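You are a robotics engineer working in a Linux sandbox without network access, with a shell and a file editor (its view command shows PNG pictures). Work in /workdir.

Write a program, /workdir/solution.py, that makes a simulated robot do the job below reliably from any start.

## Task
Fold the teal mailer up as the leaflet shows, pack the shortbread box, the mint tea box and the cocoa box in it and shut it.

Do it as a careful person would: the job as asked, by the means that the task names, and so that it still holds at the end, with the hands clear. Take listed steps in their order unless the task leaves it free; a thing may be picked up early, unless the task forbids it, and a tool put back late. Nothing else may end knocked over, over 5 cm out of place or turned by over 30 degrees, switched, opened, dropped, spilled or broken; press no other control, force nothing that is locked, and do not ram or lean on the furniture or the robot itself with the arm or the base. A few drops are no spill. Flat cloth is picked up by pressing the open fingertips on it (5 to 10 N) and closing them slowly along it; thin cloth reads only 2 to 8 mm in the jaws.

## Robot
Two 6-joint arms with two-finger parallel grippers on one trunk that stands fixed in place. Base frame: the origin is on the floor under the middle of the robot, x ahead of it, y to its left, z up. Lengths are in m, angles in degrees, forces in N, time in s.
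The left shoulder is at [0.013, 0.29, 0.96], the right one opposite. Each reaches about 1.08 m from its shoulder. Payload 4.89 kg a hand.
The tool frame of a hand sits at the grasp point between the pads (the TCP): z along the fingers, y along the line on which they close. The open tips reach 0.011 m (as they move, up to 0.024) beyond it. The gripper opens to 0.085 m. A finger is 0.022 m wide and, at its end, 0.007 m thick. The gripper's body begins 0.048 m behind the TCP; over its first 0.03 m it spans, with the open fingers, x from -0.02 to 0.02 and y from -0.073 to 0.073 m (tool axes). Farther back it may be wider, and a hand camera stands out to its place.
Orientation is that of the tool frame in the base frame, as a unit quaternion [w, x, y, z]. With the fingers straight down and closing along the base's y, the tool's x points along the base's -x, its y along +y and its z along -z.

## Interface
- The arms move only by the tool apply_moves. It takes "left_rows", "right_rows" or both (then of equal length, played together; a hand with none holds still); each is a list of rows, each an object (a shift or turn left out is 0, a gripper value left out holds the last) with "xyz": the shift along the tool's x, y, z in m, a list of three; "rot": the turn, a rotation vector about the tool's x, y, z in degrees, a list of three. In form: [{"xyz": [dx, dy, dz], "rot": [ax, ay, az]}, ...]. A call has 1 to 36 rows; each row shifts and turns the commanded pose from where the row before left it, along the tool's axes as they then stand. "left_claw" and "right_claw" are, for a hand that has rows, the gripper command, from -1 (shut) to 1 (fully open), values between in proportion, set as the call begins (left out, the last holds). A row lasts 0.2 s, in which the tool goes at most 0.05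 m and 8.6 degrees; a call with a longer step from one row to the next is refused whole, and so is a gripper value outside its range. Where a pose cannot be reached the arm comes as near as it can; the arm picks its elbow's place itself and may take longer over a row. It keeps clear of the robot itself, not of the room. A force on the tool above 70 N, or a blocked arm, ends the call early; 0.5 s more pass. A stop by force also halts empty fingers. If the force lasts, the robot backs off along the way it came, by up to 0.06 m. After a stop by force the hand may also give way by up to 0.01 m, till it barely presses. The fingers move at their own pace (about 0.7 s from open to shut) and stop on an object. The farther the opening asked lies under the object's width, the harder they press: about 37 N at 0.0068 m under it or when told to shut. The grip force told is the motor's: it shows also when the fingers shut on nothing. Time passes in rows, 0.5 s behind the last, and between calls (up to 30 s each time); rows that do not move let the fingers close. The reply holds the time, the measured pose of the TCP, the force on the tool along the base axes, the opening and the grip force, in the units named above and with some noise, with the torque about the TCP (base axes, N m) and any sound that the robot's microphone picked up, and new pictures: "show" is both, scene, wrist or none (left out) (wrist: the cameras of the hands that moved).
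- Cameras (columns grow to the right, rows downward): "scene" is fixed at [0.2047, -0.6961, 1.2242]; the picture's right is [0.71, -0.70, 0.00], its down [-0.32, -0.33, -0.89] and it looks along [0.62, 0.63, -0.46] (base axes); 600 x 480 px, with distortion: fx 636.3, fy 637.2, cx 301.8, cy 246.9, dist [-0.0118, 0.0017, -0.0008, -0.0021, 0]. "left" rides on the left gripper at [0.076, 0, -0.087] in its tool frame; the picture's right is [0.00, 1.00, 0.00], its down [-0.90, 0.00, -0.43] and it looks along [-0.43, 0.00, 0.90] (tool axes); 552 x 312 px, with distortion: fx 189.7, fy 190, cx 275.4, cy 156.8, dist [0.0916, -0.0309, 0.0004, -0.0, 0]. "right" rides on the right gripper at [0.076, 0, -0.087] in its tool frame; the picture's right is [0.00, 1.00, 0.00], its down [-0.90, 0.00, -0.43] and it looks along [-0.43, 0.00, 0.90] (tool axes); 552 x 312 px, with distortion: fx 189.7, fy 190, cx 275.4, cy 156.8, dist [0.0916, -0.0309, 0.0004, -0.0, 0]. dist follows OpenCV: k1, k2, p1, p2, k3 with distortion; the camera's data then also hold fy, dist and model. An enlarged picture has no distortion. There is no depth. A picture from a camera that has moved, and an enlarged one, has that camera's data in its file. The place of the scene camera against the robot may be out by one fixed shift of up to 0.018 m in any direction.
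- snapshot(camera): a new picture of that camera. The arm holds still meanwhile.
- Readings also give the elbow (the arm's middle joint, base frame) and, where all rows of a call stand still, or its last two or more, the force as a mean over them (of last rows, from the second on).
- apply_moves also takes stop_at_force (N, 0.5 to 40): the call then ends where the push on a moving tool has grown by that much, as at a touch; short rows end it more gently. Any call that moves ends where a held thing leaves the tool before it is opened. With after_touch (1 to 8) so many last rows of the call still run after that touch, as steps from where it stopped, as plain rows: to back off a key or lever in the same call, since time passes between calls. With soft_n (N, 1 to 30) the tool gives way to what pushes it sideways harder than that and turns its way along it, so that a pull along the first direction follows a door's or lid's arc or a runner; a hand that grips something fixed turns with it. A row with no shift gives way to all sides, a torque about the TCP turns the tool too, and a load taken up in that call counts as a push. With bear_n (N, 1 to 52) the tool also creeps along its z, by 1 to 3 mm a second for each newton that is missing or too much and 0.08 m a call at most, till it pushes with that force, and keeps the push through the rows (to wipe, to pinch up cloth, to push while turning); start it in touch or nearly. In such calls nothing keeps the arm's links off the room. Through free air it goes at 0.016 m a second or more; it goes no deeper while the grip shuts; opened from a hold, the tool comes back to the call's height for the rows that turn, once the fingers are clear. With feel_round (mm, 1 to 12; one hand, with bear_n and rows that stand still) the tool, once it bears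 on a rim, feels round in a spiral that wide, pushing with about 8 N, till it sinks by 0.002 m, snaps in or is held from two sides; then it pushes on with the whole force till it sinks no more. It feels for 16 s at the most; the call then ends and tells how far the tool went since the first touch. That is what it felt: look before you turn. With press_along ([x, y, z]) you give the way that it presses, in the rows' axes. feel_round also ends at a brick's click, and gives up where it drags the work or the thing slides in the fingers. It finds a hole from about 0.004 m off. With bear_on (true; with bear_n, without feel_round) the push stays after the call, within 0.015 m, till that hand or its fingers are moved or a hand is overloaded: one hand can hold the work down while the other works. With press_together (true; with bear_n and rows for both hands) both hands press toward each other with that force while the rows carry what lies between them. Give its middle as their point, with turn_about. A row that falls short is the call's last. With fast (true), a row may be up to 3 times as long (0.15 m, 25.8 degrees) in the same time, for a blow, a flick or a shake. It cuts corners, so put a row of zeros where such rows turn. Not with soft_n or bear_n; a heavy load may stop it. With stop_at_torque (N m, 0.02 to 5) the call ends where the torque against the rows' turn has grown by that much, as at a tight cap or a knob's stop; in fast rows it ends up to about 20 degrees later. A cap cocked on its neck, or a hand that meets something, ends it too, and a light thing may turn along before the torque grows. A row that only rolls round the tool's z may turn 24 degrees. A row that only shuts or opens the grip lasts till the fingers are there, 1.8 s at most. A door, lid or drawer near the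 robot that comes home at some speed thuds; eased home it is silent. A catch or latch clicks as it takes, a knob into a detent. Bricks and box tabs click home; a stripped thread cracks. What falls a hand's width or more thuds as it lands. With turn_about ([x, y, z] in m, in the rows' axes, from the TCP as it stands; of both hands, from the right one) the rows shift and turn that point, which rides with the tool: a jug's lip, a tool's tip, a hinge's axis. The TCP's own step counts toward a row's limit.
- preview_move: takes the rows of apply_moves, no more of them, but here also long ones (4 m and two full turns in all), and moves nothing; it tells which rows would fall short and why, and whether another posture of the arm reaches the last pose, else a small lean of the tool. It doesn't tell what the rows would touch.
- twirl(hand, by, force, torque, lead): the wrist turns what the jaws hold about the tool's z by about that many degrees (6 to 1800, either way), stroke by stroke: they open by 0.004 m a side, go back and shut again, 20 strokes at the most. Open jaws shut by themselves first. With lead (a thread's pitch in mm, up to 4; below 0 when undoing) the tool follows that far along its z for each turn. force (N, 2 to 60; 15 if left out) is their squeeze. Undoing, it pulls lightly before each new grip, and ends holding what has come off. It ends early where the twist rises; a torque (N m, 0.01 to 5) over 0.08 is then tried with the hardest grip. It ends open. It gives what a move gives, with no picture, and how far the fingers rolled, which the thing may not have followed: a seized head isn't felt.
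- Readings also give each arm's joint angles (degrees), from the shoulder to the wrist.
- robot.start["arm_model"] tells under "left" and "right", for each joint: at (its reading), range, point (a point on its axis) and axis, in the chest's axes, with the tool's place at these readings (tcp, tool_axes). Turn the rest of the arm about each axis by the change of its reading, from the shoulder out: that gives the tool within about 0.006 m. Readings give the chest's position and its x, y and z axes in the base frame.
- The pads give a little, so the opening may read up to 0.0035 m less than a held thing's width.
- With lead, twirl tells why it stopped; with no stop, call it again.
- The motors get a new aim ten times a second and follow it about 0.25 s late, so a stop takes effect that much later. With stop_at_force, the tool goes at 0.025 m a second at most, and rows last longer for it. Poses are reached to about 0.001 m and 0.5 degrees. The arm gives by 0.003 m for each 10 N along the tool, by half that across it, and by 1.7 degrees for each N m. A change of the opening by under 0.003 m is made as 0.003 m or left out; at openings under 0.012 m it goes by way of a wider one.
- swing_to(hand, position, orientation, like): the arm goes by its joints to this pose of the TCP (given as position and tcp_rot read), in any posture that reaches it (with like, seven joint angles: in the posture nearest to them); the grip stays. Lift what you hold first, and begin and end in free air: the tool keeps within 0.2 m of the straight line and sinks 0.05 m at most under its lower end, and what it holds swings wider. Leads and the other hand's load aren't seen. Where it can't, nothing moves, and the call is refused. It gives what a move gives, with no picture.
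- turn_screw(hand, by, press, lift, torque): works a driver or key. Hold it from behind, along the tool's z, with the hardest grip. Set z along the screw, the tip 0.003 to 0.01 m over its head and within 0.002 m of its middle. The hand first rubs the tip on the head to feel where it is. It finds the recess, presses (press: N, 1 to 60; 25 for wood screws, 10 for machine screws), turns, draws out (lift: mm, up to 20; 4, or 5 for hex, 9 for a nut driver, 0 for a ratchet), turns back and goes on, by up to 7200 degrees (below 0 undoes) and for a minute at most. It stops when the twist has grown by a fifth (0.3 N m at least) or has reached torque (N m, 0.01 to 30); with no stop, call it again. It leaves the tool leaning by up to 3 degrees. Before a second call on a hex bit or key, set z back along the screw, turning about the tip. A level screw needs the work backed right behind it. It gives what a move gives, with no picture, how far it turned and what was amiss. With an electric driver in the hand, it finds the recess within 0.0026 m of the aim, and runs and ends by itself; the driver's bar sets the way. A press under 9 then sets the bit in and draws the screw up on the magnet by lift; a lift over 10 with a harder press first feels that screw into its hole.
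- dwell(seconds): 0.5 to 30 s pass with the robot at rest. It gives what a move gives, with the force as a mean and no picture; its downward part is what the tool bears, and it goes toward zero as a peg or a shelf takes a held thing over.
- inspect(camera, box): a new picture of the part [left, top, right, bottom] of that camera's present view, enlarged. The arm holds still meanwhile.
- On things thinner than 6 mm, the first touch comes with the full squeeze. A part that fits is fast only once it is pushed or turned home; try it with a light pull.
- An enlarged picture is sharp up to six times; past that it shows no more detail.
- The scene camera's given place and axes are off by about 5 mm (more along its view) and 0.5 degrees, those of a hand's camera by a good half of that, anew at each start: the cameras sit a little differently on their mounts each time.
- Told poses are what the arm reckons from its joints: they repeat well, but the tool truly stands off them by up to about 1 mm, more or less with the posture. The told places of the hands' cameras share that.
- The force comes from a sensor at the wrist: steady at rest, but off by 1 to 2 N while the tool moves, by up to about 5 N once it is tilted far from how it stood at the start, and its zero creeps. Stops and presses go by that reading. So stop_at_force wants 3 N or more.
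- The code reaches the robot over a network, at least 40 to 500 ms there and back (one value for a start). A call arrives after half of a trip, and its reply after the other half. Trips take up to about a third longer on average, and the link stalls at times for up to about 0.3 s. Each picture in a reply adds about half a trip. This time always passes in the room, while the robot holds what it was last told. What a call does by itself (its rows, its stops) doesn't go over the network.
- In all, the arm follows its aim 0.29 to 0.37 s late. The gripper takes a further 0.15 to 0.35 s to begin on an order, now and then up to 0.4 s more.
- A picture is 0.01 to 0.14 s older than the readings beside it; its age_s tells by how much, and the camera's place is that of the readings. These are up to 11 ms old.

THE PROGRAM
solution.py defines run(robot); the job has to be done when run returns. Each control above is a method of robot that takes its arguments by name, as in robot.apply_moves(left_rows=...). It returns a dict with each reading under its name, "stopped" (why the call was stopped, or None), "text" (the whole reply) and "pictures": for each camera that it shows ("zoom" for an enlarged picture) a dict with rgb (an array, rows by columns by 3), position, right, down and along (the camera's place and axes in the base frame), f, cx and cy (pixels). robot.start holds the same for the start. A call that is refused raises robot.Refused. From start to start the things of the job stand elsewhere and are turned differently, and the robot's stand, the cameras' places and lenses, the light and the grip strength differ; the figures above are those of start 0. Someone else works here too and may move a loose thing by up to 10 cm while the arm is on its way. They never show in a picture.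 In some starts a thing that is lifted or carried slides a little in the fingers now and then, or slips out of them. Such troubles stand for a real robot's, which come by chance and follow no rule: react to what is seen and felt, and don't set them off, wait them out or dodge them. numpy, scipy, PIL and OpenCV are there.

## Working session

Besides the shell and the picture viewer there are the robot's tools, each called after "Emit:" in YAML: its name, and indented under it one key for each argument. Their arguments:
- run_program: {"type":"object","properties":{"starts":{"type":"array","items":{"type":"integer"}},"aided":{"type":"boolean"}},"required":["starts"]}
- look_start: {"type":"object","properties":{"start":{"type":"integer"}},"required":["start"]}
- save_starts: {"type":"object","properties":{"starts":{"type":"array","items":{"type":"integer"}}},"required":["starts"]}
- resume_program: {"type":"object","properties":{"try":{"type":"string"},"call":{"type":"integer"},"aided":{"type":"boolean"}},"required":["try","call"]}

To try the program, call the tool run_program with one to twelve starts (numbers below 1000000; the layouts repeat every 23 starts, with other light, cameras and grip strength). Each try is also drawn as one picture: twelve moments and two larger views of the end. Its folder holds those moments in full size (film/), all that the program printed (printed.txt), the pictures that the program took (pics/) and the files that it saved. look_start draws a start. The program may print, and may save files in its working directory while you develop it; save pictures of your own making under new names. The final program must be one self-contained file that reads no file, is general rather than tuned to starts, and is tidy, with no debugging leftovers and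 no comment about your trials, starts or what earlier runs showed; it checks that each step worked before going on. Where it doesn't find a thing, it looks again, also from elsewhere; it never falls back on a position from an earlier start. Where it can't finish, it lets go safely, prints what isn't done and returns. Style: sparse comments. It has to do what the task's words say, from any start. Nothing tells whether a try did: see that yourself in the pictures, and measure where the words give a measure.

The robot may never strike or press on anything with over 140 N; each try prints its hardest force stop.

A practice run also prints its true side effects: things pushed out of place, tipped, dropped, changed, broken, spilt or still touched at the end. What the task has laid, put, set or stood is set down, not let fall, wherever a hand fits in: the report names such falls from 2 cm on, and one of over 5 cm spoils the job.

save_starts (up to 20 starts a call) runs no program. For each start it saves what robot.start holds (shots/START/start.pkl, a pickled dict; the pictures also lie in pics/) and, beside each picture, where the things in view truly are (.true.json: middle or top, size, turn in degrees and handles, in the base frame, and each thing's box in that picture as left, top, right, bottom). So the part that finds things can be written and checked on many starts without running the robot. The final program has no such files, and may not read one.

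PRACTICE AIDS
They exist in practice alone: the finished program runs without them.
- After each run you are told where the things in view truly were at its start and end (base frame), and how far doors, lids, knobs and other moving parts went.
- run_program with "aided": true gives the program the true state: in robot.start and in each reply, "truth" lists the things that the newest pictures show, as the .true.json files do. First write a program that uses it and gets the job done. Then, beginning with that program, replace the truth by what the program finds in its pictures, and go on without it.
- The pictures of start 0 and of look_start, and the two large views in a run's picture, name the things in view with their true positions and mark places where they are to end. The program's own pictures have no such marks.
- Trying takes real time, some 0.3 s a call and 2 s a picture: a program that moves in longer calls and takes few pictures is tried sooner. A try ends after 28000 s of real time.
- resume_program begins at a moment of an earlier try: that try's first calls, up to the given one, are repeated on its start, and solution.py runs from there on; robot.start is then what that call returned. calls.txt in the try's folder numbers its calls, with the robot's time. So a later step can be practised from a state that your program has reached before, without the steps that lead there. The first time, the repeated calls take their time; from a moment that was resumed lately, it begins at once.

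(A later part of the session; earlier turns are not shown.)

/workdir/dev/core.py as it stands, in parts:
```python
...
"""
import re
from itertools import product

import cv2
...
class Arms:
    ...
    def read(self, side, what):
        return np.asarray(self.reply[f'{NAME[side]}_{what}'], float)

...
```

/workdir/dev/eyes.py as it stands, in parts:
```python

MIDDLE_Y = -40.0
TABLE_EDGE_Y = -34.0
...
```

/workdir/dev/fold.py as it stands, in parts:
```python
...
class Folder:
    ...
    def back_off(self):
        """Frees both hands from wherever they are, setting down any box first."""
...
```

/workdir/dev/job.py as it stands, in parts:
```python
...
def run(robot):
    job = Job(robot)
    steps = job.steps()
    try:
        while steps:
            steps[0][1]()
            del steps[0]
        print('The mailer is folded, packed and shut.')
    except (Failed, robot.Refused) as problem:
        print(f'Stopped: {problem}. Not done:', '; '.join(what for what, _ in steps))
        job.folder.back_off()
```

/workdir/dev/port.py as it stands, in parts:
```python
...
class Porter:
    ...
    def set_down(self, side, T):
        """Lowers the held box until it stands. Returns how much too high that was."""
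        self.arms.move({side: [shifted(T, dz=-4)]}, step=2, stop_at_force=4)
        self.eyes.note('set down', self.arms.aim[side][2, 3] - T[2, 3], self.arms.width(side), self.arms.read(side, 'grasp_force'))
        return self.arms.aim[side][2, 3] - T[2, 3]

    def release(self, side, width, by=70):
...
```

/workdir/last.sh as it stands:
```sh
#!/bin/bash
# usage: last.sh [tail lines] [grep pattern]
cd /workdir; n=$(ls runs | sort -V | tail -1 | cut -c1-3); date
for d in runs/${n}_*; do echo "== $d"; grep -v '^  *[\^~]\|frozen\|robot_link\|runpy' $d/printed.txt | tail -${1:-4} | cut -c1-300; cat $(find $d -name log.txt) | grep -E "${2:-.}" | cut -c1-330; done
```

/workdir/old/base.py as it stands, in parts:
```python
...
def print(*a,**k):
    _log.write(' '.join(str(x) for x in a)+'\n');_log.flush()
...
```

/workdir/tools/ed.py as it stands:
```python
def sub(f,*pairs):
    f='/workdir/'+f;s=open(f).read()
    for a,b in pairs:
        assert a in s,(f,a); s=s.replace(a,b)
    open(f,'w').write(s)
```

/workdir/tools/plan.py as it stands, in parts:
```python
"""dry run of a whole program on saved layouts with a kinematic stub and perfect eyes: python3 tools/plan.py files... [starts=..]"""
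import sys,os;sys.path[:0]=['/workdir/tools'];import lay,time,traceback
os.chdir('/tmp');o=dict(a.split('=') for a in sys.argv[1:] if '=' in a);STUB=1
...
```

```bash
cd /workdir && ./last.sh 2 | grep -v ' \. \|locate' | cut -c1-150 | tail -n +8
```

```text
 879.2 slip        [0.0, 0.0, 0.0] 0.99
 887.6 set down    0.3 44.8 7.7
 897.1 slid out    44.8 [-0.7, 0.6, -0.3]
 907.1 shown       s [48, 4, 18] y-1 t0 m [-48, 4, 21] y-1 t0 [0.67, 0.61, 0.0]
 917.0 fits        shortbread 0.97 [50.59, 4.18, 3.0] -1.19
 917.0 fits        mint tea 0.94 [-47.2, 2.87, 3.0] -0.22
 920.1 cocoa       [823.86, -462.26, 82.41] h 34.0 q 0.92 err [0.9, -1.3, 0.4]
 927.4 gripped     59.7 8.2 0.53 0.56
DROPPED cocoa 45 -58 80
 936.5 carried     65.9 0.1 [-0.6, -0.4, -0.1] None
 942.9 shown       s [49, 4, 18] y-1 t0 m [-47, 4, 21] y-1 t0 c [38, -27, 63] y-41 t90 [0.22, 0.61, 0.69]
 966.8 touched     32.6 [0.3, 0.1, 2.2]
 970.2 dragged     32.4 [0.3, -6.0, 10.8]
1002.0 shortbread  [695.96, -70.41, -0.18] h 30.0 q 0.47 err [3.0, -2.4, 0.8]
1005.0 shortbread  [694.33, -69.67, -1.26] h 30.0 q 0.56 err [1.3, -1.7, -0.3]
1015.7 shortbread  [694.94, -69.84, -0.28] h 30.0 q 0.61 err [1.9, -1.8, 0.7]
1026.3 shortbread  [694.63, -69.77, -0.18] h 30.0 q 0.64 err [1.6, -1.8, 0.8]
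1036.3 shortbread  [694.65, -70.02, -0.21] h 30.0 q 0.61 err [1.6, -2.0, 0.8]
1047.0 shortbread  [694.35, -70.01, -0.26] h 30.0 q 0.61 err [1.3, -2.0, 0.7]
1075.8 shortbread  [695.2, -70.32, -0.19] h 30.0 q 0.47 err [2.2, -2.3, 0.8]
FAILED the shortbread box could not be gripped
```

```bash
cd /workdir && python3 - <<'EOF'
import sys,re;sys.path[:0]=['/workdir/tools']
from ed import sub
sub('dev/port.py',('"""Lowers the held box until it stands. Returns how much too high that was."""','"""Lowers the held box until it stands."""'),
("        return self.arms.aim[side][2, 3] - T[2, 3]\n",""))
sub('dev/job.py',("""        job.folder.back_off()
""","""        with suppress(Failed, robot.Refused):
            job.folder.back_off()
""")) if open('/workdir/dev/job.py').read().count("        job.folder.back_off()\n")==1 else print('check')
sub('dev/core.py',("import re\n","import re\nfrom contextlib import suppress\n"))
s=open('/workdir/dev/eyes.py').read()
open('/workdir/dev/eyes.py','w').write(s.replace('MIDDLE_Y = -40.0','# ---------------------------------------------------------------- looking around\n\nMIDDLE_Y = -40.0',1))
EOF
grep -n -A8 'def measure_lid' dev/eyes.py; tail -14 dev/job.py; python3 tools/plan.py core shape see eyes port fold shut job dbg t7 2>&1 | grep -vc 'folded, packed'; python3 tools/plan.py core shape see eyes port fold shut job dbg t7 2>&1 | grep -c 'folded, packed'; python3 tools/reach.py | sed "s/('wall-\?1', [0-9]*): 16,\?//g"; ./mk.sh core shape see eyes port fold shut job dbg t7
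```

```text
117:    def measure_lid(self, views):
118-        """A gap under the lid hardly shows from above, so this adds a level view from each side."""
119-        views += self.look({side: [self.mailer.frame @ mirrored(PROFILE, side)] for side in NAME})
120-        try_angles(self.mailer, views, ['lid'])
121-        quality = fit(self.mailer, views)
122-        self.note('locate', quality)


def run(robot):
    job = Job(robot)
    steps = job.steps()
    try:
        while steps:
            steps[0][1]()
            del steps[0]
        print('The mailer is folded, packed and shut.')
    except (Failed, robot.Refused) as problem:
        print(f'Stopped: {problem}. Not done:', '; '.join(what for what, _ in steps))
        with suppress(Failed, robot.Refused):
            job.folder.back_off()
19
0Traceback (most recent call last):
  File "/workdir/tools/reach.py", line 41, in <module>
    for dx,dy,yaw,lean in product((-12,12),(-6,10),(-3,3),(10,26)): C.update(set(trial(edge,dx,dy,yaw,lean)))
                                                                                 ~~~~~^^^^^^^^^^^^^^^^^^^^^
  File "/workdir/tools/reach.py", line 26, in trial
    t('peek',lambda:[e.peek((30,-30),k) for k in (-20,-50)])
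    ~^^^^^^^^^^^^^^^^^^^^^^^^^^^^^^^^^^^^^^^^^^^^^^^^^^^^^^^
  File "/workdir/tools/reach.py", line 14, in t
    try: fn()
         ~~^^
  File "/workdir/tools/reach.py", line 26, in <lambda>
    t('peek',lambda:[e.peek((30,-30),k) for k in (-20,-50)])
                     ~~~~~~^^^^^^^^^^^^
  File "/tmp/all.py", line 666, in peek
    views = [view for x in across for view in self.look({RIGHT: [self.mailer.frame @ hand((x, y, 135), width=OPEN)]})]
                                              ~~~~~~~~~^^^^^^^^^^^^^^^^^^^^^^^^^^^^^^^^^^^^^^^^^^^^^^^^^^^^^^^^^^^^^^
TypeError: 'NoneType' object is not iterable
```

Emit:
run_program:
  starts: [33,49,54,47,50,52,57,59,62,64]
  aided: true

```text
start 33: the program ran to its end; ended at 950 s after 355 calls; force stops 0; side effects: none; picture: runs/067_start33/film.png
truly, at the start (base frame, m): teal mailer middle [0.749, -0.035, 0.741], turned -104.0 degrees; shortbread box middle [0.964, -0.442, 0.755], turned -15.0 degrees; teal mailer inside top [0.753, -0.036, 0.743], turned -104.0 degrees; mint tea box middle [0.855, 0.222, 0.758], turned 72.0 degrees; cocoa box middle [0.815, -0.327, 0.757], turned 82.0 degrees; teal mailer left front ear middle [0.693, 0.099, 0.741], turned to -0.0 degrees (shut 90.0, open 0.0); teal mailer front wall middle [0.663, -0.013, 0.741], turned to 0.0 degrees (shut 90.0, open 0.0); teal mailer left wall top middle [0.787, 0.117, 0.741], turned to 0.0 degrees (shut 90.0, open 0.0); teal mailer left inner wall middle [0.795, 0.148, 0.741], turned to 0.0 degrees (shut 90.0, open 0.0); teal mailer left outer wall middle [0.779, 0.085, 0.741], turned to -0.0 degrees (shut 90.0, open 0.0)
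truly, at the end (base frame, m): teal mailer middle [0.692, -0.038, 0.741], turned -90.0 degrees; teal mailer left wall top middle [0.692, 0.052, 0.8], turned to 94.4 degrees (shut 90.0, open 0.0); teal mailer right wall top middle [0.691, -0.128, 0.8], turned to 93.8 degrees (shut 90.0, open 0.0); teal mailer left outer wall middle [0.692, 0.055, 0.771], turned to 89.6 degrees (shut 90.0, open 0.0); teal mailer right outer wall middle [0.691, -0.132, 0.771], turned to 89.6 degrees (shut 90.0, open 0.0); teal mailer left inner wall middle [0.692, 0.049, 0.771], turned to 85.5 degrees (shut 90.0, open 0.0); teal mailer right inner wall middle [0.691, -0.125, 0.771], turned to 86.1 degrees (shut 90.0, open 0.0); teal mailer right lid wing middle [0.691, -0.118, 0.777], turned to 95.4 degrees (shut 90.0, open 0.0); teal mailer lid middle [0.692, -0.038, 0.798], turned to 90.9 degrees (shut 90.0, open 0.0); teal mailer front wall middle [0.632, -0.038, 0.771], turned to 89.2 degrees (shut 90.0, open 0.0); teal mailer tuck flap middle [0.635, -0.038, 0.77], turned to 88.7 degrees (shut 90.0, open 0.0); teal mailer back wall middle [0.75, -0.038, 0.771], turned to 91.2 degrees (shut 90.0, open 0.0)
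truly, parts that move: teal mailer left front ear turns from 90 (shut) to 0 (open) degrees: -0 at the start, -75.1 to 168.7 on the way, 89.5 at the end; teal mailer front wall turns from 90 (shut) to 0 (open) degrees: 0 at the start, -0.9 to 160 on the way, 89.2 at the end; teal mailer left wall top turns from 90 (shut) to 0 (open) degrees: 0 at the start, 0 to 117.1 on the way, 94.4 at the end; teal mailer left inner wall turns from 90 (shut) to 0 (open) degrees: 0 at the start, 0 to 109 on the way, 85.5 at the end; teal mailer left outer wall turns from 90 (shut) to 0 (open) degrees: -0 at the start, -0 to 90.6 on the way, 89.6 at the end; teal mailer right inner wall turns from 90 (shut) to 0 (open) degrees: 0 at the start, 0 to 108.8 on the way, 86.1 at the end; teal mailer right wall top turns from 90 (shut) to 0 (open) degrees: 0 at the start, 0 to 115.6 on the way, 93.8 at the end; teal mailer right front ear turns from 90 (shut) to 0 (open) degrees: -0 at the start, -73.5 to 167.5 on the way, 89.5 at the end
The mailer is folded, packed and shut.

start 49: the program ran to its end; ended at 842 s after 358 calls; force stops 0; side effects: none; picture: runs/067_start49/film.png
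truly, at the start (base frame, m): teal mailer middle [0.763, -0.087, 0.741], turned -95.0 degrees; shortbread box middle [0.899, -0.443, 0.755], turned -106.0 degrees; teal mailer inside top [0.767, -0.088, 0.743], turned -95.0 degrees; mint tea box middle [0.939, 0.235, 0.758], turned 176.0 degrees; cocoa box middle [1.045, -0.368, 0.757], turned 88.0 degrees; teal mailer left front ear middle [0.686, 0.036, 0.741], turned to -0.0 degrees (shut 90.0, open 0.0); teal mailer right front ear middle [0.667, -0.196, 0.741], turned to -0.0 degrees (shut 90.0, open 0.0); teal mailer right inner wall middle [0.748, -0.275, 0.741], turned to 0.0 degrees (shut 90.0, open 0.0); teal mailer right wall top middle [0.751, -0.243, 0.741], turned to 0.0 degrees (shut 90.0, open 0.0); teal mailer right outer wall middle [0.753, -0.21, 0.741], turned to -0.0 degrees (shut 90.0, open 0.0); teal mailer left inner wall middle [0.779, 0.1, 0.741], turned to 0.0 degrees (shut 90.0, open 0.0); teal mailer left wall top middle [0.776, 0.068, 0.741], turned to 0.0 degrees (shut 90.0, open 0.0); teal mailer left outer wall middle [0.773, 0.035, 0.741], turned to -0.0 degrees (shut 90.0, open 0.0); teal mailer front wall middle [0.675, -0.08, 0.741], turned to 0.0 degrees (shut 90.0, open 0.0); teal mailer right back ear middle [0.841, -0.21, 0.741], turned to 0.0 degrees (shut 90.0, open 0.0); teal mailer left back ear middle [0.86, 0.021, 0.741], turned to 0.0 degrees (shut 90.0, open 0.0)
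truly, at the end (base frame, m): teal mailer middle [0.719, -0.034, 0.741], turned -89.0 degrees; teal mailer left wall top middle [0.717, 0.056, 0.8], turned to 93.8 degrees (shut 90.0, open 0.0); teal mailer right wall top middle [0.721, -0.124, 0.8], turned to 94.1 degrees (shut 90.0, open 0.0); teal mailer left outer wall middle [0.717, 0.059, 0.771], turned to 89.6 degrees (shut 90.0, open 0.0); teal mailer right outer wall middle [0.721, -0.128, 0.771], turned to 89.6 degrees (shut 90.0, open 0.0); teal mailer right lid wing middle [0.721, -0.114, 0.778], turned to 96.2 degrees (shut 90.0, open 0.0); teal mailer left inner wall middle [0.718, 0.052, 0.771], turned to 85.5 degrees (shut 90.0, open 0.0); teal mailer right inner wall middle [0.721, -0.121, 0.771], turned to 85.8 degrees (shut 90.0, open 0.0); teal mailer lid middle [0.72, -0.034, 0.799], turned to 90.2 degrees (shut 90.0, open 0.0); teal mailer tuck flap middle [0.663, -0.035, 0.772], turned to 89.4 degrees (shut 90.0, open 0.0); teal mailer front wall middle [0.66, -0.035, 0.771], turned to 89.3 degrees (shut 90.0, open 0.0)
truly, parts that move: teal mailer left front ear turns from 90 (shut) to 0 (open) degrees: -0 at the start, -73.7 to 168.2 on the way, 89.5 at the end; teal mailer right front ear turns from 90 (shut) to 0 (open) degrees: -0 at the start, -73.7 to 169.7 on the way, 89.5 at the end; teal mailer right inner wall turns from 90 (shut) to 0 (open) degrees: 0 at the start, 0 to 109.2 on the way, 85.8 at the end; teal mailer right wall top turns from 90 (shut) to 0 (open) degrees: 0 at the start, 0 to 113.6 on the way, 94.1 at the end; teal mailer right outer wall turns from 90 (shut) to 0 (open) degrees: -0 at the start, -0.1 to 90 on the way, 89.6 at the end; teal mailer left inner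 wall turns from 90 (shut) to 0 (open) degrees: 0 at the start, 0 to 100.2 on the way, 85.5 at the end; teal mailer left wall top turns from 90 (shut) to 0 (open) degrees: 0 at the start, 0 to 113 on the way, 93.8 at the end; teal mailer left outer wall turns from 90 (shut) to 0 (open) degrees: -0 at the start, -0 to 90.5 on the way, 89.6 at the end
The mailer is folded, packed and shut.

start 54: the program ran to its end; ended at 842 s after 377 calls; force stops 0; side effects: none; picture: runs/067_start54/film.png
truly, at the start (base frame, m): teal mailer middle [0.766, -0.25, 0.741], turned -62.0 degrees; shortbread box middle [0.749, -0.477, 0.755], turned 170.0 degrees; teal mailer inside top [0.769, -0.248, 0.743], turned -62.0 degrees; mint tea box middle [0.839, 0.257, 0.758], turned -38.0 degrees; cocoa box middle [0.983, -0.348, 0.757], turned 75.0 degrees; teal mailer right front ear middle [0.744, -0.393, 0.741], turned to -0.0 degrees (shut 90.0, open 0.0); teal mailer front wall middle [0.688, -0.292, 0.741], turned to 0.0 degrees (shut 90.0, open 0.0); teal mailer left inner wall middle [0.676, -0.084, 0.741], turned to 0.0 degrees (shut 90.0, open 0.0); teal mailer left front ear middle [0.634, -0.189, 0.741], turned to -0.0 degrees (shut 90.0, open 0.0); teal mailer left wall top middle [0.692, -0.113, 0.741], turned to 0.0 degrees (shut 90.0, open 0.0); teal mailer right outer wall middle [0.824, -0.358, 0.741], turned to -0.0 degrees (shut 90.0, open 0.0); teal mailer right wall top middle [0.839, -0.387, 0.741], turned to 0.0 degrees (shut 90.0, open 0.0); teal mailer left outer wall middle [0.707, -0.142, 0.741], turned to -0.0 degrees (shut 90.0, open 0.0); teal mailer right inner wall middle [0.855, -0.416, 0.741], turned to 0.0 degrees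 (shut 90.0, open 0.0); teal mailer left back ear middle [0.787, -0.106, 0.741], turned to 0.0 degrees (shut 90.0, open 0.0); teal mailer right back ear middle [0.897, -0.311, 0.741], turned to 0.0 degrees (shut 90.0, open 0.0)
truly, at the end (base frame, m): teal mailer middle [0.72, -0.041, 0.741], turned -88.0 degrees; teal mailer right wall top middle [0.723, -0.131, 0.8], turned to 94.0 degrees (shut 90.0, open 0.0); teal mailer left wall top middle [0.717, 0.049, 0.8], turned to 92.8 degrees (shut 90.0, open 0.0); teal mailer left outer wall middle [0.717, 0.052, 0.771], turned to 89.5 degrees (shut 90.0, open 0.0); teal mailer right outer wall middle [0.723, -0.135, 0.771], turned to 89.6 degrees (shut 90.0, open 0.0); teal mailer right lid wing middle [0.722, -0.121, 0.777], turned to 94.9 degrees (shut 90.0, open 0.0); teal mailer left inner wall middle [0.717, 0.045, 0.771], turned to 86.5 degrees (shut 90.0, open 0.0); teal mailer lid middle [0.72, -0.041, 0.799], turned to 90.3 degrees (shut 90.0, open 0.0); teal mailer tuck flap middle [0.664, -0.043, 0.772], turned to 89.3 degrees (shut 90.0, open 0.0); teal mailer front wall middle [0.661, -0.043, 0.771], turned to 89.2 degrees (shut 90.0, open 0.0); teal mailer back wall middle [0.778, -0.04, 0.771], turned to 91.2 degrees (shut 90.0, open 0.0)
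truly, parts that move: teal mailer right front ear turns from 90 (shut) to 0 (open) degrees: -0 at the start, -73.4 to 169.8 on the way, 89.5 at the end; teal mailer front wall turns from 90 (shut) to 0 (open) degrees: 0 at the start, -1.1 to 160.1 on the way, 89.2 at the end; teal mailer left inner wall turns from 90 (shut) to 0 (open) degrees: 0 at the start, 0 to 110.7 on the way, 86.5 at the end; teal mailer left front ear turns from 90 (shut) to 0 (open) degrees: -0 at the start, -75.2 to 166.9 on the way, 89.7 at the end; teal mailer left wall top turns from 90 (shut) to 0 (open) degrees: 0 at the start, 0 to 108.8 on the way, 92.8 at the end; teal mailer right outer wall turns from 90 (shut) to 0 (open) degrees: -0 at the start, -0 to 90.5 on the way, 89.6 at the end; teal mailer right wall top turns from 90 (shut) to 0 (open) degrees: 0 at the start, 0 to 114.9 on the way, 94 at the end; teal mailer left outer wall turns from 90 (shut) to 0 (open) degrees: -0 at the start, -0 to 90.5 on the way, 89.5 at the end
The mailer is folded, packed and shut.

start 47: the program ran to its end; ended at 885 s after 377 calls; force stops 0; side effects: none; picture: runs/067_start47/film.png
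truly, at the start (base frame, m): teal mailer middle [0.755, -0.148, 0.741], turned -29.0 degrees; shortbread box middle [0.874, -0.36, 0.755], turned 68.0 degrees; teal mailer inside top [0.757, -0.144, 0.743], turned -29.0 degrees; mint tea box middle [0.69, 0.201, 0.758], turned 140.0 degrees; cocoa box middle [1.007, -0.38, 0.757], turned 23.0 degrees; teal mailer left lid wing middle [0.752, 0.057, 0.741], turned to 0.0 degrees (shut 90.0, open 0.0); teal mailer left back ear middle [0.697, -0.015, 0.741], turned to 0.0 degrees (shut 90.0, open 0.0); teal mailer left inner wall middle [0.592, -0.055, 0.741], turned to 0.0 degrees (shut 90.0, open 0.0); teal mailer left wall top middle [0.62, -0.071, 0.741], turned to 0.0 degrees (shut 90.0, open 0.0); teal mailer left outer wall middle [0.648, -0.087, 0.741], turned to -0.0 degrees (shut 90.0, open 0.0); teal mailer lid middle [0.842, 0.005, 0.741], turned to -0.0 degrees (shut 90.0, open 0.0); teal mailer tuck flap middle [0.883, 0.078, 0.741], turned to -0.0 degrees (shut 90.0, open 0.0); teal mailer back wall middle [0.799, -0.07, 0.741], turned to -0.0 degrees (shut 90.0, open 0.0); teal mailer left front ear middle [0.611, -0.167, 0.741], turned to -0.0 degrees (shut 90.0, open 0.0); teal mailer front wall middle [0.712, -0.224, 0.741], turned to 0.0 degrees (shut 90.0, open 0.0)
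truly, at the end (base frame, m): teal mailer middle [0.69, -0.044, 0.741], turned -90.0 degrees; teal mailer left wall top middle [0.69, 0.046, 0.8], turned to 94.1 degrees (shut 90.0, open 0.0); teal mailer right wall top middle [0.689, -0.135, 0.8], turned to 94.6 degrees (shut 90.0, open 0.0); teal mailer left outer wall middle [0.69, 0.049, 0.771], turned to 89.6 degrees (shut 90.0, open 0.0); teal mailer right outer wall middle [0.689, -0.138, 0.771], turned to 89.6 degrees (shut 90.0, open 0.0); teal mailer left inner wall middle [0.69, 0.042, 0.771], turned to 85.7 degrees (shut 90.0, open 0.0); teal mailer right lid wing middle [0.689, -0.125, 0.778], turned to 94.7 degrees (shut 90.0, open 0.0); teal mailer lid middle [0.69, -0.044, 0.799], turned to 90.0 degrees (shut 90.0, open 0.0); teal mailer tuck flap middle [0.633, -0.044, 0.772], turned to 89.6 degrees (shut 90.0, open 0.0); teal mailer front wall middle [0.63, -0.044, 0.771], turned to 89.2 degrees (shut 90.0, open 0.0); teal mailer back wall middle [0.748, -0.045, 0.771], turned to 91.2 degrees (shut 90.0, open 0.0)
truly, parts that move: teal mailer left lid wing turns from 90 (shut) to 0 (open) degrees: 0 at the start, 0 to 169.9 on the way, 91.5 at the end; teal mailer left back ear turns from 90 (shut) to 0 (open) degrees: 0 at the start, -68 to 168.3 on the way, 89.5 at the end; teal mailer left inner wall turns from 90 (shut) to 0 (open) degrees: 0 at the start, 0 to 109.6 on the way, 85.7 at the end; teal mailer left wall top turns from 90 (shut) to 0 (open) degrees: 0 at the start, 0 to 115.4 on the way, 94.1 at the end; teal mailer left outer wall turns from 90 (shut) to 0 (open) degrees: -0 at the start, -0 to 90.6 on the way, 89.6 at the end; teal mailer lid turns from 90 (shut) to 0 (open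) degrees: -0 at the start, -36.4 to 90 on the way, 90 at the end; teal mailer tuck flap turns from 90 (shut) to 0 (open) degrees: -0 at the start, -1.4 to 110.9 on the way, 89.6 at the end; teal mailer back wall turns from 90 (shut) to 0 (open) degrees: -0 at the start, -0.7 to 157.9 on the way, 91.2 at the end
The mailer is folded, packed and shut.

start 50: the program ran to its end; ended at 1039 s after 458 calls; force stops 0; side effects: none; picture: runs/067_start50/film.png
truly, at the start (base frame, m): teal mailer middle [0.864, -0.104, 0.741], turned 127.0 degrees; shortbread box middle [0.666, -0.47, 0.755], turned 80.0 degrees; teal mailer inside top [0.861, -0.107, 0.743], turned 127.0 degrees; mint tea box middle [0.907, 0.116, 0.758], turned -88.0 degrees; cocoa box middle [0.867, -0.406, 0.757], turned 103.0 degrees; teal mailer tuck flap middle [0.658, -0.26, 0.741], turned to 0.0 degrees (shut 90.0, open 0.0); teal mailer left lid wing middle [0.786, -0.293, 0.741], turned to 0.0 degrees (shut 90.0, open 0.0); teal mailer right inner wall middle [0.751, 0.046, 0.742], turned to 0.0 degrees (shut 90.0, open 0.0); teal mailer right back ear middle [0.725, -0.064, 0.741], turned to 0.0 degrees (shut 90.0, open 0.0); teal mailer right lid wing middle [0.661, -0.128, 0.742], turned to 0.0 degrees (shut 90.0, open 0.0); teal mailer right wall top middle [0.77, 0.02, 0.742], turned to 0.0 degrees (shut 90.0, open 0.0); teal mailer lid middle [0.724, -0.21, 0.741], turned to -0.0 degrees (shut 90.0, open 0.0); teal mailer right outer wall middle [0.79, -0.006, 0.742], turned to 0.0 degrees (shut 90.0, open 0.0); teal mailer left back ear middle [0.865, -0.249, 0.741], turned to 0.0 degrees (shut 90.0, open 0.0); teal mailer right front ear middle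 [0.864, 0.041, 0.741], turned to -0.0 degrees (shut 90.0, open 0.0); teal mailer back wall middle [0.794, -0.158, 0.741], turned to -0.0 degrees (shut 90.0, open 0.0)
truly, at the end (base frame, m): teal mailer middle [0.692, -0.112, 0.741], turned -90.0 degrees; teal mailer left wall top middle [0.692, -0.022, 0.8], turned to 94.4 degrees (shut 90.0, open 0.0); teal mailer right wall top middle [0.691, -0.202, 0.8], turned to 94.1 degrees (shut 90.0, open 0.0); teal mailer left outer wall middle [0.692, -0.018, 0.771], turned to 89.6 degrees (shut 90.0, open 0.0); teal mailer right outer wall middle [0.691, -0.205, 0.771], turned to 89.6 degrees (shut 90.0, open 0.0); teal mailer left inner wall middle [0.692, -0.025, 0.771], turned to 85.4 degrees (shut 90.0, open 0.0); teal mailer right lid wing middle [0.691, -0.192, 0.778], turned to 95.2 degrees (shut 90.0, open 0.0); teal mailer lid middle [0.692, -0.112, 0.799], turned to 90.1 degrees (shut 90.0, open 0.0); teal mailer tuck flap middle [0.636, -0.112, 0.772], turned to 89.5 degrees (shut 90.0, open 0.0); teal mailer front wall middle [0.633, -0.111, 0.771], turned to 89.3 degrees (shut 90.0, open 0.0); teal mailer back wall middle [0.75, -0.112, 0.771], turned to 91.1 degrees (shut 90.0, open 0.0)
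truly, parts that move: teal mailer tuck flap turns from 90 (shut) to 0 (open) degrees: 0 at the start, -1.3 to 110.1 on the way, 89.5 at the end; teal mailer left lid wing turns from 90 (shut) to 0 (open) degrees: 0 at the start, 0 to 162.2 on the way, 95.5 at the end; teal mailer right inner wall turns from 90 (shut) to 0 (open) degrees: 0 at the start, 0 to 108.9 on the way, 85.6 at the end; teal mailer right back ear turns from 90 (shut) to 0 (open) degrees: 0 at the start, -67.1 to 165.4 on the way, 89.5 at the end; teal mailer right lid wing turns from 90 (shut) to 0 (open) degrees: 0 at the start, 0 to 161.3 on the way, 95.2 at the end; teal mailer right wall top turns from 90 (shut) to 0 (open) degrees: 0 at the start, 0 to 113.6 on the way, 94.1 at the end; teal mailer lid turns from 90 (shut) to 0 (open) degrees: -0 at the start, -26.2 to 90.1 on the way, 90.1 at the end; teal mailer right outer wall turns from 90 (shut) to 0 (open) degrees: 0 at the start, -1.4 to 90 on the way, 89.6 at the end
The mailer is folded, packed and shut.

start 52: the program ran to its end; ended at 847 s after 365 calls; force stops 0; side effects: none; picture: runs/067_start52/film.png
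truly, at the start (base frame, m): teal mailer middle [0.728, -0.143, 0.741], turned -71.0 degrees; shortbread box middle [0.92, -0.362, 0.755], turned 163.0 degrees; teal mailer inside top [0.732, -0.142, 0.743], turned -71.0 degrees; mint tea box middle [0.911, 0.204, 0.758], turned -107.0 degrees; cocoa box middle [0.755, -0.406, 0.757], turned -32.0 degrees; teal mailer right front ear middle [0.684, -0.282, 0.741], turned to -0.0 degrees (shut 90.0, open 0.0); teal mailer left inner wall middle [0.666, 0.034, 0.741], turned to 0.0 degrees (shut 90.0, open 0.0); teal mailer right inner wall middle [0.79, -0.321, 0.741], turned to 0.0 degrees (shut 90.0, open 0.0); teal mailer right wall top middle [0.779, -0.291, 0.741], turned to 0.0 degrees (shut 90.0, open 0.0); teal mailer right outer wall middle [0.769, -0.26, 0.741], turned to -0.0 degrees (shut 90.0, open 0.0); teal mailer left wall top middle [0.677, 0.004, 0.741], turned to 0.0 degrees (shut 90.0, open 0.0); teal mailer left front ear middle [0.608, -0.062, 0.741], turned to -0.0 degrees (shut 90.0, open 0.0); teal mailer left outer wall middle [0.688, -0.027, 0.741], turned to -0.0 degrees (shut 90.0, open 0.0); teal mailer front wall middle [0.645, -0.172, 0.741], turned to 0.0 degrees (shut 90.0, open 0.0); teal mailer left back ear middle [0.772, -0.005, 0.741], turned to 0.0 degrees (shut 90.0, open 0.0); teal mailer right back ear middle [0.849, -0.224, 0.741], turned to 0.0 degrees (shut 90.0, open 0.0)
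truly, at the end (base frame, m): teal mailer middle [0.681, -0.043, 0.741], turned -87.0 degrees; teal mailer right wall top middle [0.685, -0.133, 0.8], turned to 93.9 degrees (shut 90.0, open 0.0); teal mailer left wall top middle [0.676, 0.047, 0.8], turned to 94.0 degrees (shut 90.0, open 0.0); teal mailer right outer wall middle [0.686, -0.136, 0.771], turned to 89.6 degrees (shut 90.0, open 0.0); teal mailer left outer wall middle [0.676, 0.051, 0.771], turned to 89.6 degrees (shut 90.0, open 0.0); teal mailer right inner wall middle [0.685, -0.129, 0.771], turned to 86.1 degrees (shut 90.0, open 0.0); teal mailer right lid wing middle [0.685, -0.123, 0.777], turned to 95.2 degrees (shut 90.0, open 0.0); teal mailer left inner wall middle [0.677, 0.044, 0.771], turned to 85.3 degrees (shut 90.0, open 0.0); teal mailer lid middle [0.681, -0.043, 0.799], turned to 90.6 degrees (shut 90.0, open 0.0); teal mailer front wall middle [0.622, -0.046, 0.771], turned to 89.2 degrees (shut 90.0, open 0.0); teal mailer tuck flap middle [0.625, -0.046, 0.771], turned to 88.9 degrees (shut 90.0, open 0.0); teal mailer back wall middle [0.739, -0.04, 0.771], turned to 91.2 degrees (shut 90.0, open 0.0)
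truly, parts that move: teal mailer right front ear turns from 90 (shut) to 0 (open) degrees: -0 at the start, -73.7 to 172 on the way, 89.5 at the end; teal mailer left inner wall turns from 90 (shut) to 0 (open) degrees: 0 at the start, 0 to 98.1 on the way, 85.3 at the end; teal mailer right inner wall turns from 90 (shut) to 0 (open) degrees: 0 at the start, 0 to 109.2 on the way, 86.1 at the end; teal mailer right wall top turns from 90 (shut) to 0 (open) degrees: 0 at the start, 0 to 113.9 on the way, 93.9 at the end; teal mailer right outer wall turns from 90 (shut) to 0 (open) degrees: -0 at the start, -0.1 to 90.5 on the way, 89.6 at the end; teal mailer left wall top turns from 90 (shut) to 0 (open) degrees: 0 at the start, -0.1 to 110.2 on the way, 94 at the end; teal mailer left front ear turns from 90 (shut) to 0 (open) degrees: -0 at the start, -73.9 to 170.2 on the way, 89.9 at the end; teal mailer left outer wall turns from 90 (shut) to 0 (open) degrees: -0 at the start, -0 to 90.5 on the way, 89.6 at the end
The mailer is folded, packed and shut.

start 57: the program ran to its end; ended at 848 s after 391 calls; force stops 0; side effects: none; picture: runs/067_start57/film.png
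truly, at the start (base frame, m): teal mailer middle [0.775, -0.03, 0.741], turned -140.0 degrees; shortbread box middle [0.801, -0.342, 0.755], turned -152.0 degrees; teal mailer inside top [0.778, -0.033, 0.743], turned -140.0 degrees; mint tea box middle [0.839, 0.232, 0.758], turned -80.0 degrees; cocoa box middle [0.934, -0.412, 0.757], turned -135.0 degrees; teal mailer right inner wall middle [0.632, -0.152, 0.741], turned to 0.0 degrees (shut 90.0, open 0.0); teal mailer left front ear middle [0.807, 0.112, 0.741], turned to -0.0 degrees (shut 90.0, open 0.0); teal mailer front wall middle [0.718, 0.037, 0.741], turned to 0.0 degrees (shut 90.0, open 0.0); teal mailer right back ear middle [0.743, -0.171, 0.741], turned to 0.0 degrees (shut 90.0, open 0.0); teal mailer right lid wing middle [0.81, -0.232, 0.741], turned to 0.0 degrees (shut 90.0, open 0.0); teal mailer right wall top middle [0.656, -0.131, 0.741], turned to 0.0 degrees (shut 90.0, open 0.0); teal mailer right outer wall middle [0.681, -0.109, 0.741], turned to -0.0 degrees (shut 90.0, open 0.0); teal mailer right front ear middle [0.63, -0.038, 0.741], turned to -0.0 degrees (shut 90.0, open 0.0); teal mailer left outer wall middle [0.869, 0.05, 0.741], turned to -0.0 degrees (shut 90.0, open 0.0); teal mailer left wall top middle [0.894, 0.071, 0.741], turned to 0.0 degrees (shut 90.0, open 0.0); teal mailer left inner wall middle [0.919, 0.092, 0.741], turned to 0.0 degrees (shut 90.0, open 0.0)
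truly, at the end (base frame, m): teal mailer middle [0.689, -0.043, 0.741], turned -91.0 degrees; teal mailer left wall top middle [0.691, 0.047, 0.8], turned to 93.8 degrees (shut 90.0, open 0.0); teal mailer right wall top middle [0.687, -0.133, 0.8], turned to 93.9 degrees (shut 90.0, open 0.0); teal mailer left outer wall middle [0.691, 0.051, 0.771], turned to 89.6 degrees (shut 90.0, open 0.0); teal mailer right outer wall middle [0.687, -0.136, 0.771], turned to 89.6 degrees (shut 90.0, open 0.0); teal mailer left inner wall middle [0.691, 0.044, 0.771], turned to 85.5 degrees (shut 90.0, open 0.0); teal mailer right lid wing middle [0.687, -0.123, 0.778], turned to 94.5 degrees (shut 90.0, open 0.0); teal mailer lid middle [0.689, -0.043, 0.8], turned to 89.6 degrees (shut 90.0, open 0.0); teal mailer tuck flap middle [0.633, -0.042, 0.773], turned to 90.0 degrees (shut 90.0, open 0.0); teal mailer front wall middle [0.63, -0.042, 0.771], turned to 89.2 degrees (shut 90.0, open 0.0); teal mailer back wall middle [0.747, -0.044, 0.771], turned to 91.2 degrees (shut 90.0, open 0.0)
truly, parts that move: teal mailer right inner wall turns from 90 (shut) to 0 (open) degrees: 0 at the start, 0 to 109.2 on the way, 86 at the end; teal mailer left front ear turns from 90 (shut) to 0 (open) degrees: -0 at the start, -74.5 to 166.6 on the way, 89.5 at the end; teal mailer front wall turns from 90 (shut) to 0 (open) degrees: 0 at the start, -1.3 to 159.9 on the way, 89.2 at the end; teal mailer right back ear turns from 90 (shut) to 0 (open) degrees: 0 at the start, -63.1 to 166.7 on the way, 89.5 at the end; teal mailer right lid wing turns from 90 (shut) to 0 (open) degrees: 0 at the start, 0 to 161 on the way, 94.5 at the end; teal mailer right wall top turns from 90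 (shut) to 0 (open) degrees: 0 at the start, 0 to 113.5 on the way, 93.9 at the end; teal mailer right outer wall turns from 90 (shut) to 0 (open) degrees: -0 at the start, -0 to 90.3 on the way, 89.6 at the end; teal mailer right front ear turns from 90 (shut) to 0 (open) degrees: -0 at the start, -73.1 to 168 on the way, 89.5 at the end
The mailer is folded, packed and shut.

start 59: the program ran to its end; ended at 1029 s after 445 calls; force stops 0; side effects: none; picture: runs/067_start59/film.png
truly, at the start (base frame, m): teal mailer middle [0.84, -0.057, 0.741], turned 89.0 degrees; shortbread box middle [0.925, -0.35, 0.755], turned 73.0 degrees; teal mailer inside top [0.836, -0.057, 0.743], turned 89.0 degrees; mint tea box middle [1.001, 0.193, 0.758], turned -64.0 degrees; cocoa box middle [0.665, -0.282, 0.757], turned -165.0 degrees; teal mailer left lid wing middle [0.662, -0.158, 0.741], turned to 0.0 degrees (shut 90.0, open 0.0); teal mailer left back ear middle [0.751, -0.172, 0.741], turned to 0.0 degrees (shut 90.0, open 0.0); teal mailer tuck flap middle [0.581, -0.052, 0.741], turned to -0.0 degrees (shut 90.0, open 0.0); teal mailer lid middle [0.665, -0.054, 0.741], turned to -0.0 degrees (shut 90.0, open 0.0); teal mailer left inner wall middle [0.837, -0.245, 0.741], turned to 0.0 degrees (shut 90.0, open 0.0); teal mailer left wall top middle [0.837, -0.213, 0.741], turned to 0.0 degrees (shut 90.0, open 0.0); teal mailer right lid wing middle [0.665, 0.05, 0.741], turned to 0.0 degrees (shut 90.0, open 0.0); teal mailer left outer wall middle [0.838, -0.18, 0.741], turned to -0.0 degrees (shut 90.0, open 0.0); teal mailer back wall middle [0.751, -0.055, 0.741], turned to -0.0 degrees (shut 90.0, open 0.0); teal mailer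 right back ear middle [0.755, 0.061, 0.741], turned to 0.0 degrees (shut 90.0, open 0.0); teal mailer right inner wall middle [0.843, 0.131, 0.741], turned to 0.0 degrees (shut 90.0, open 0.0)
truly, at the end (base frame, m): teal mailer middle [0.699, 0.057, 0.741], turned -90.0 degrees; shortbread box middle [0.7, 0.01, 0.758], turned -1.0 degrees; teal mailer inside top [0.703, 0.057, 0.743], turned -90.0 degrees; mint tea box middle [0.704, 0.103, 0.761], turned 0.0 degrees; cocoa box middle [0.692, 0.054, 0.76], turned 0.0 degrees; teal mailer left lid wing middle [0.715, 0.136, 0.845], turned to 95.4 degrees (shut 90.0, open 0.0); teal mailer right lid wing middle [0.714, -0.023, 0.846], turned to 96.9 degrees (shut 90.0, open 0.0); teal mailer tuck flap middle [0.686, 0.057, 0.911], turned to 53.2 degrees (shut 90.0, open 0.0); teal mailer left wall top middle [0.7, 0.147, 0.8], turned to 93.7 degrees (shut 90.0, open 0.0); teal mailer right wall top middle [0.699, -0.034, 0.8], turned to 93.3 degrees (shut 90.0, open 0.0); teal mailer left outer wall middle [0.7, 0.15, 0.771], turned to 89.6 degrees (shut 90.0, open 0.0); teal mailer right outer wall middle [0.699, -0.037, 0.771], turned to 89.6 degrees (shut 90.0, open 0.0); teal mailer left inner wall middle [0.7, 0.143, 0.771], turned to 86.1 degrees (shut 90.0, open 0.0); teal mailer right inner wall middle [0.699, -0.03, 0.771], turned to 86.2 degrees (shut 90.0, open 0.0); teal mailer lid middle [0.735, 0.056, 0.853], turned to 22.9 degrees (shut 90.0, open 0.0); teal mailer front wall middle [0.641, 0.057, 0.771], turned to 90.5 degrees (shut 90.0, open 0.0)
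truly, parts that move: teal mailer left lid wing turns from 90 (shut) to 0 (open) degrees: 0 at the start, -0.1 to 162.3 on the way, 95.4 at the end; teal mailer left back ear turns from 90 (shut) to 0 (open) degrees: 0 at the start, -62 to 165.7 on the way, 89.5 at the end; teal mailer tuck flap turns from 90 (shut) to 0 (open) degrees: -0 at the start, -1.2 to 98.3 on the way, 53.2 at the end; teal mailer lid turns from 90 (shut) to 0 (open) degrees: -0 at the start, -34.5 to 45.2 on the way, 22.9 at the end; teal mailer left inner wall turns from 90 (shut) to 0 (open) degrees: 0 at the start, -0.4 to 111.3 on the way, 86.1 at the end; teal mailer left wall top turns from 90 (shut) to 0 (open) degrees: 0 at the start, -1.5 to 114.1 on the way, 93.7 at the end; teal mailer right lid wing turns from 90 (shut) to 0 (open) degrees: 0 at the start, 0 to 164.9 on the way, 96.9 at the end; teal mailer left outer wall turns from 90 (shut) to 0 (open) degrees: -0 at the start, -1 to 90.6 on the way, 89.6 at the end
Stopped: the lid did not stay shut. Not done: shut the lid

start 62: the program ran to its end; ended at 889 s after 376 calls; force stops 0; side effects: none; picture: runs/067_start62/film.png
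truly, at the start (base frame, m): teal mailer middle [0.746, -0.185, 0.741], turned 36.0 degrees; shortbread box middle [0.782, -0.44, 0.755], turned 122.0 degrees; teal mailer inside top [0.743, -0.181, 0.743], turned 36.0 degrees; mint tea box middle [0.914, 0.12, 0.758], turned -88.0 degrees; cocoa box middle [0.968, -0.314, 0.757], turned 21.0 degrees; teal mailer left front ear middle [0.704, -0.324, 0.741], turned to -0.0 degrees (shut 90.0, open 0.0); teal mailer left inner wall middle [0.594, -0.296, 0.741], turned to 0.0 degrees (shut 90.0, open 0.0); teal mailer left wall top middle [0.62, -0.277, 0.741], turned to 0.0 degrees (shut 90.0, open 0.0); teal mailer left outer wall middle [0.647, -0.257, 0.741], turned to -0.0 degrees (shut 90.0, open 0.0); teal mailer tuck flap middle [0.592, 0.024, 0.741], turned to -0.0 degrees (shut 90.0, open 0.0); teal mailer front wall middle [0.798, -0.256, 0.741], turned to 0.0 degrees (shut 90.0, open 0.0); teal mailer lid middle [0.642, -0.043, 0.741], turned to -0.0 degrees (shut 90.0, open 0.0); teal mailer left back ear middle [0.601, -0.183, 0.741], turned to 0.0 degrees (shut 90.0, open 0.0); teal mailer left lid wing middle [0.558, -0.104, 0.741], turned to 0.0 degrees (shut 90.0, open 0.0); teal mailer right lid wing middle [0.725, 0.019, 0.741], turned to 0.0 degrees (shut 90.0, open 0.0); teal mailer back wall middle [0.693, -0.113, 0.741], turned to -0.0 degrees (shut 90.0, open 0.0)
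truly, at the end (base frame, m): teal mailer middle [0.688, -0.037, 0.741], turned -90.0 degrees; teal mailer left wall top middle [0.687, 0.053, 0.8], turned to 93.6 degrees (shut 90.0, open 0.0); teal mailer right wall top middle [0.688, -0.127, 0.8], turned to 94.3 degrees (shut 90.0, open 0.0); teal mailer left outer wall middle [0.687, 0.056, 0.771], turned to 89.6 degrees (shut 90.0, open 0.0); teal mailer right outer wall middle [0.688, -0.131, 0.771], turned to 89.6 degrees (shut 90.0, open 0.0); teal mailer right lid wing middle [0.688, -0.117, 0.778], turned to 95.1 degrees (shut 90.0, open 0.0); teal mailer left inner wall middle [0.687, 0.049, 0.771], turned to 86.1 degrees (shut 90.0, open 0.0); teal mailer lid middle [0.688, -0.037, 0.799], turned to 90.1 degrees (shut 90.0, open 0.0); teal mailer tuck flap middle [0.631, -0.037, 0.772], turned to 89.5 degrees (shut 90.0, open 0.0); teal mailer front wall middle [0.628, -0.037, 0.771], turned to 89.3 degrees (shut 90.0, open 0.0); teal mailer back wall middle [0.746, -0.037, 0.771], turned to 91.1 degrees (shut 90.0, open 0.0)
truly, parts that move: teal mailer left front ear turns from 90 (shut) to 0 (open) degrees: -0 at the start, -74.5 to 170.2 on the way, 89.5 at the end; teal mailer left inner wall turns from 90 (shut) to 0 (open) degrees: 0 at the start, -0.2 to 109.8 on the way, 86.1 at the end; teal mailer left wall top turns from 90 (shut) to 0 (open) degrees: 0 at the start, -0.3 to 114.8 on the way, 93.6 at the end; teal mailer left outer wall turns from 90 (shut) to 0 (open) degrees: -0 at the start, -0.6 to 90.5 on the way, 89.6 at the end; teal mailer tuck flap turns from 90 (shut) to 0 (open) degrees: -0 at the start, -1.2 to 111.4 on the way, 89.5 at the end; teal mailer front wall turns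 from 90 (shut) to 0 (open) degrees: 0 at the start, -0.8 to 159.9 on the way, 89.3 at the end; teal mailer lid turns from 90 (shut) to 0 (open) degrees: -0 at the start, -35.5 to 90.1 on the way, 90.1 at the end; teal mailer left back ear turns from 90 (shut) to 0 (open) degrees: 0 at the start, -68.2 to 164.1 on the way, 89.5 at the end
The mailer is folded, packed and shut.

start 64: the program ran to its end; ended at 876 s after 366 calls; force stops 0; side effects: none; picture: runs/067_start64/film.png
truly, at the start (base frame, m): teal mailer middle [0.736, -0.063, 0.741], turned -65.0 degrees; shortbread box middle [1.002, -0.323, 0.755], turned 83.0 degrees; teal mailer inside top [0.74, -0.062, 0.743], turned -65.0 degrees; mint tea box middle [0.978, 0.244, 0.758], turned -76.0 degrees; cocoa box middle [0.828, -0.35, 0.757], turned 100.0 degrees; teal mailer left inner wall middle [0.657, 0.107, 0.741], turned to 0.0 degrees (shut 90.0, open 0.0); teal mailer right front ear middle [0.706, -0.205, 0.741], turned to -0.0 degrees (shut 90.0, open 0.0); teal mailer left wall top middle [0.671, 0.078, 0.741], turned to 0.0 degrees (shut 90.0, open 0.0); teal mailer left outer wall middle [0.685, 0.048, 0.741], turned to -0.0 degrees (shut 90.0, open 0.0); teal mailer left back ear middle [0.767, 0.078, 0.741], turned to 0.0 degrees (shut 90.0, open 0.0); teal mailer front wall middle [0.656, -0.1, 0.741], turned to 0.0 degrees (shut 90.0, open 0.0); teal mailer left front ear middle [0.608, 0.005, 0.741], turned to -0.0 degrees (shut 90.0, open 0.0); teal mailer left lid wing middle [0.853, 0.105, 0.741], turned to 0.0 degrees (shut 90.0, open 0.0); teal mailer right outer wall middle [0.788, -0.175, 0.741], turned to -0.0 degrees (shut 90.0, open 0.0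); teal mailer right wall top middle [0.801, -0.205, 0.741], turned to 0.0 degrees (shut 90.0, open 0.0); teal mailer right inner wall middle [0.815, -0.234, 0.741], turned to 0.0 degrees (shut 90.0, open 0.0)
truly, at the end (base frame, m): teal mailer middle [0.691, -0.04, 0.741], turned -90.0 degrees; teal mailer right wall top middle [0.691, -0.131, 0.8], turned to 94.2 degrees (shut 90.0, open 0.0); teal mailer left wall top middle [0.692, 0.05, 0.8], turned to 93.7 degrees (shut 90.0, open 0.0); teal mailer right outer wall middle [0.691, -0.134, 0.771], turned to 89.6 degrees (shut 90.0, open 0.0); teal mailer left outer wall middle [0.692, 0.053, 0.771], turned to 89.6 degrees (shut 90.0, open 0.0); teal mailer right lid wing middle [0.691, -0.121, 0.777], turned to 94.5 degrees (shut 90.0, open 0.0); teal mailer right inner wall middle [0.691, -0.127, 0.771], turned to 85.0 degrees (shut 90.0, open 0.0); teal mailer left inner wall middle [0.692, 0.046, 0.771], turned to 86.2 degrees (shut 90.0, open 0.0); teal mailer lid middle [0.692, -0.04, 0.799], turned to 90.8 degrees (shut 90.0, open 0.0); teal mailer front wall middle [0.632, -0.04, 0.771], turned to 89.3 degrees (shut 90.0, open 0.0); teal mailer tuck flap middle [0.635, -0.04, 0.771], turned to 88.8 degrees (shut 90.0, open 0.0); teal mailer back wall middle [0.75, -0.041, 0.771], turned to 91.1 degrees (shut 90.0, open 0.0)
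truly, parts that move: teal mailer left inner wall turns from 90 (shut) to 0 (open) degrees: 0 at the start, 0 to 110.5 on the way, 86.2 at the end; teal mailer right front ear turns from 90 (shut) to 0 (open) degrees: -0 at the start, -73.2 to 168.3 on the way, 89.5 at the end; teal mailer left wall top turns from 90 (shut) to 0 (open) degrees: 0 at the start, 0 to 114.7 on the way, 93.7 at the end; teal mailer left outer wall turns from 90 (shut) to 0 (open) degrees: -0 at the start, -0 to 90.5 on the way, 89.6 at the end; teal mailer left back ear turns from 90 (shut) to 0 (open) degrees: 0 at the start, -65.5 to 165.5 on the way, 89.5 at the end; teal mailer front wall turns from 90 (shut) to 0 (open) degrees: 0 at the start, -0.9 to 159.5 on the way, 89.3 at the end; teal mailer left front ear turns from 90 (shut) to 0 (open) degrees: -0 at the start, -73.2 to 169 on the way, 89.5 at the end; teal mailer left lid wing turns from 90 (shut) to 0 (open) degrees: 0 at the start, 0 to 161.5 on the way, 95 at the end
The mailer is folded, packed and shut.
```

```bash
cd /workdir; n=$(ls runs | sort -V | tail -1 | cut -c1-3); for d in runs/${n}_*; do echo "== $d $(grep -c pressed $d/log.txt) $(grep survey $d/log.txt | awk '{print $NF}')"; grep -E 'PROBLEM|MISSED|blocked|held thing|touched' $d/log.txt | cut -c1-160; grep ' slip  ' $d/log.txt | grep -v '\[-\?0.[05], 0.0, -\?[01].[05]\]'; grep shown $d/log.txt | tail -1 | cut -c19-140; grep -hE 'carried' $d/log.txt | awk '{printf "%s ", $4}'; echo; done
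```

```text
== runs/067_start33 2 569.83]
 s [48, 4, 18] y0 t0 m [-48, 4, 21] y0 t0 c [2, -6, 20] y0 t0 [0.64, 0.61, 0.57]
7.9 7.7 8.2 7.6 8.4 
== runs/067_start47 2 569.09]
 s [48, 4, 18] y0 t0 m [-47, 2, 21] y-1 t0 c [1, -5, 20] y0 t0 [0.66, 0.61, 0.69]
8.4 9.4 9.6 9.3 9.0 9.4 
== runs/067_start49 2 619.36]
 s [46, 5, 18] y1 t0 m [-46, 5, 21] y0 t0 c [-1, -7, 20] y0 t0 [0.62, 0.47, 0.64]
9.5 8.9 9.5 8.5 9.6 
== runs/067_start50 2 569.79]
  55.5 carried     41.3 0.1 [-0.3, 0.1, 0.3] stopped in row 8 (left hand): the held thing left the tool; the commanded pose is now the measured one
  78.0 carried     41.3 0.1 [-0.4, 0.3, -0.1] stopped in row 9 (left hand): the held thing left the tool; the commanded pose is now the measured one
 819.4 blocked     59.0 stopped in row 11 (left hand): the force on the tool changed by as much as was asked; the commanded pose now lies on the row's line, as 
 915.6 carried     56.4 0.0 [0.6, 0.1, -1.0] stopped in row 12 (right hand): the held thing left the tool; the commanded pose is now the measured one
 815.8 slip        [-3.0, 0.0, 17.0] 0.92
 s [45, 4, 18] y-1 t0 m [-47, 0, 21] y-1 t0 c [-1, -8, 20] y1 t0 [0.49, 0.62, 0.56]
7.4 0.1 0.1 7.0 7.4 7.1 6.9 0.0 6.9 
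== runs/067_start52 2 567.83]
 s [47, 4, 18] y0 t0 m [-46, -2, 21] y0 t0 c [2, -8, 20] y0 t0 [0.55, 0.48, 0.74]
9.3 8.4 10.5 10.9 8.6 10.5 
== runs/067_start54 2 619.24]
 s [49, 3, 18] y-1 t0 m [-48, 4, 21] y0 t0 c [0, -7, 20] y0 t0 [0.56, 0.51, 0.66]
10.6 11.2 10.8 10.4 8.4 
== runs/067_start57 2 569.96]
 s [46, 2, 18] y0 t0 m [-48, 3, 21] y0 t0 c [0, -6, 20] y1 t0 [0.65, 0.54, 0.62]
10.9 10.7 12.9 13.5 10.4 11.4 
== runs/067_start59 0 569.31]
 726.8 blocked     56.6 stopped in row 12 (right hand): the force on the tool changed by as much as was asked; the commanded pose now lies on the row's line, as
 913.1 PROBLEM     the right hand cannot reach [710.  41. 936.]
 951.3 PROBLEM     the right hand cannot reach [711.  40. 936.]
 975.1 PROBLEM     the right hand cannot reach [711.  40. 936.]
1003.0 PROBLEM     the right hand cannot reach [711.  40. 936.]
 723.3 slip        [1.0, 0.0, 18.5] 0.96
 768.1 slip        [-8.5, 0.0, 18.5] 0.86
 s [47, 1, 18] y0 t0 m [-46, 4, 21] y0 t0 c [3, -7, 20] y0 t0 [0.49, 0.73, 0.59]
10.8 10.5 9.3 11.0 10.8 10.2 7.5 
== runs/067_start62 2 569.84]
 s [47, 3, 18] y0 t0 m [-48, 3, 21] y0 t0 c [0, -6, 20] y0 t0 [0.67, 0.67, 0.64]
7.8 8.6 8.3 9.2 8.6 
== runs/067_start64 2 570.0]
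 742.3 slip        [-0.5, 0.0, 6.0] 0.93
 s [49, 3, 18] y0 t0 m [-48, 3, 21] y0 t0 c [0, -6, 20] y0 t0 [0.55, 0.61, 0.53]
14.6 14.1 13.7 14.7 15.0 11.5 
```

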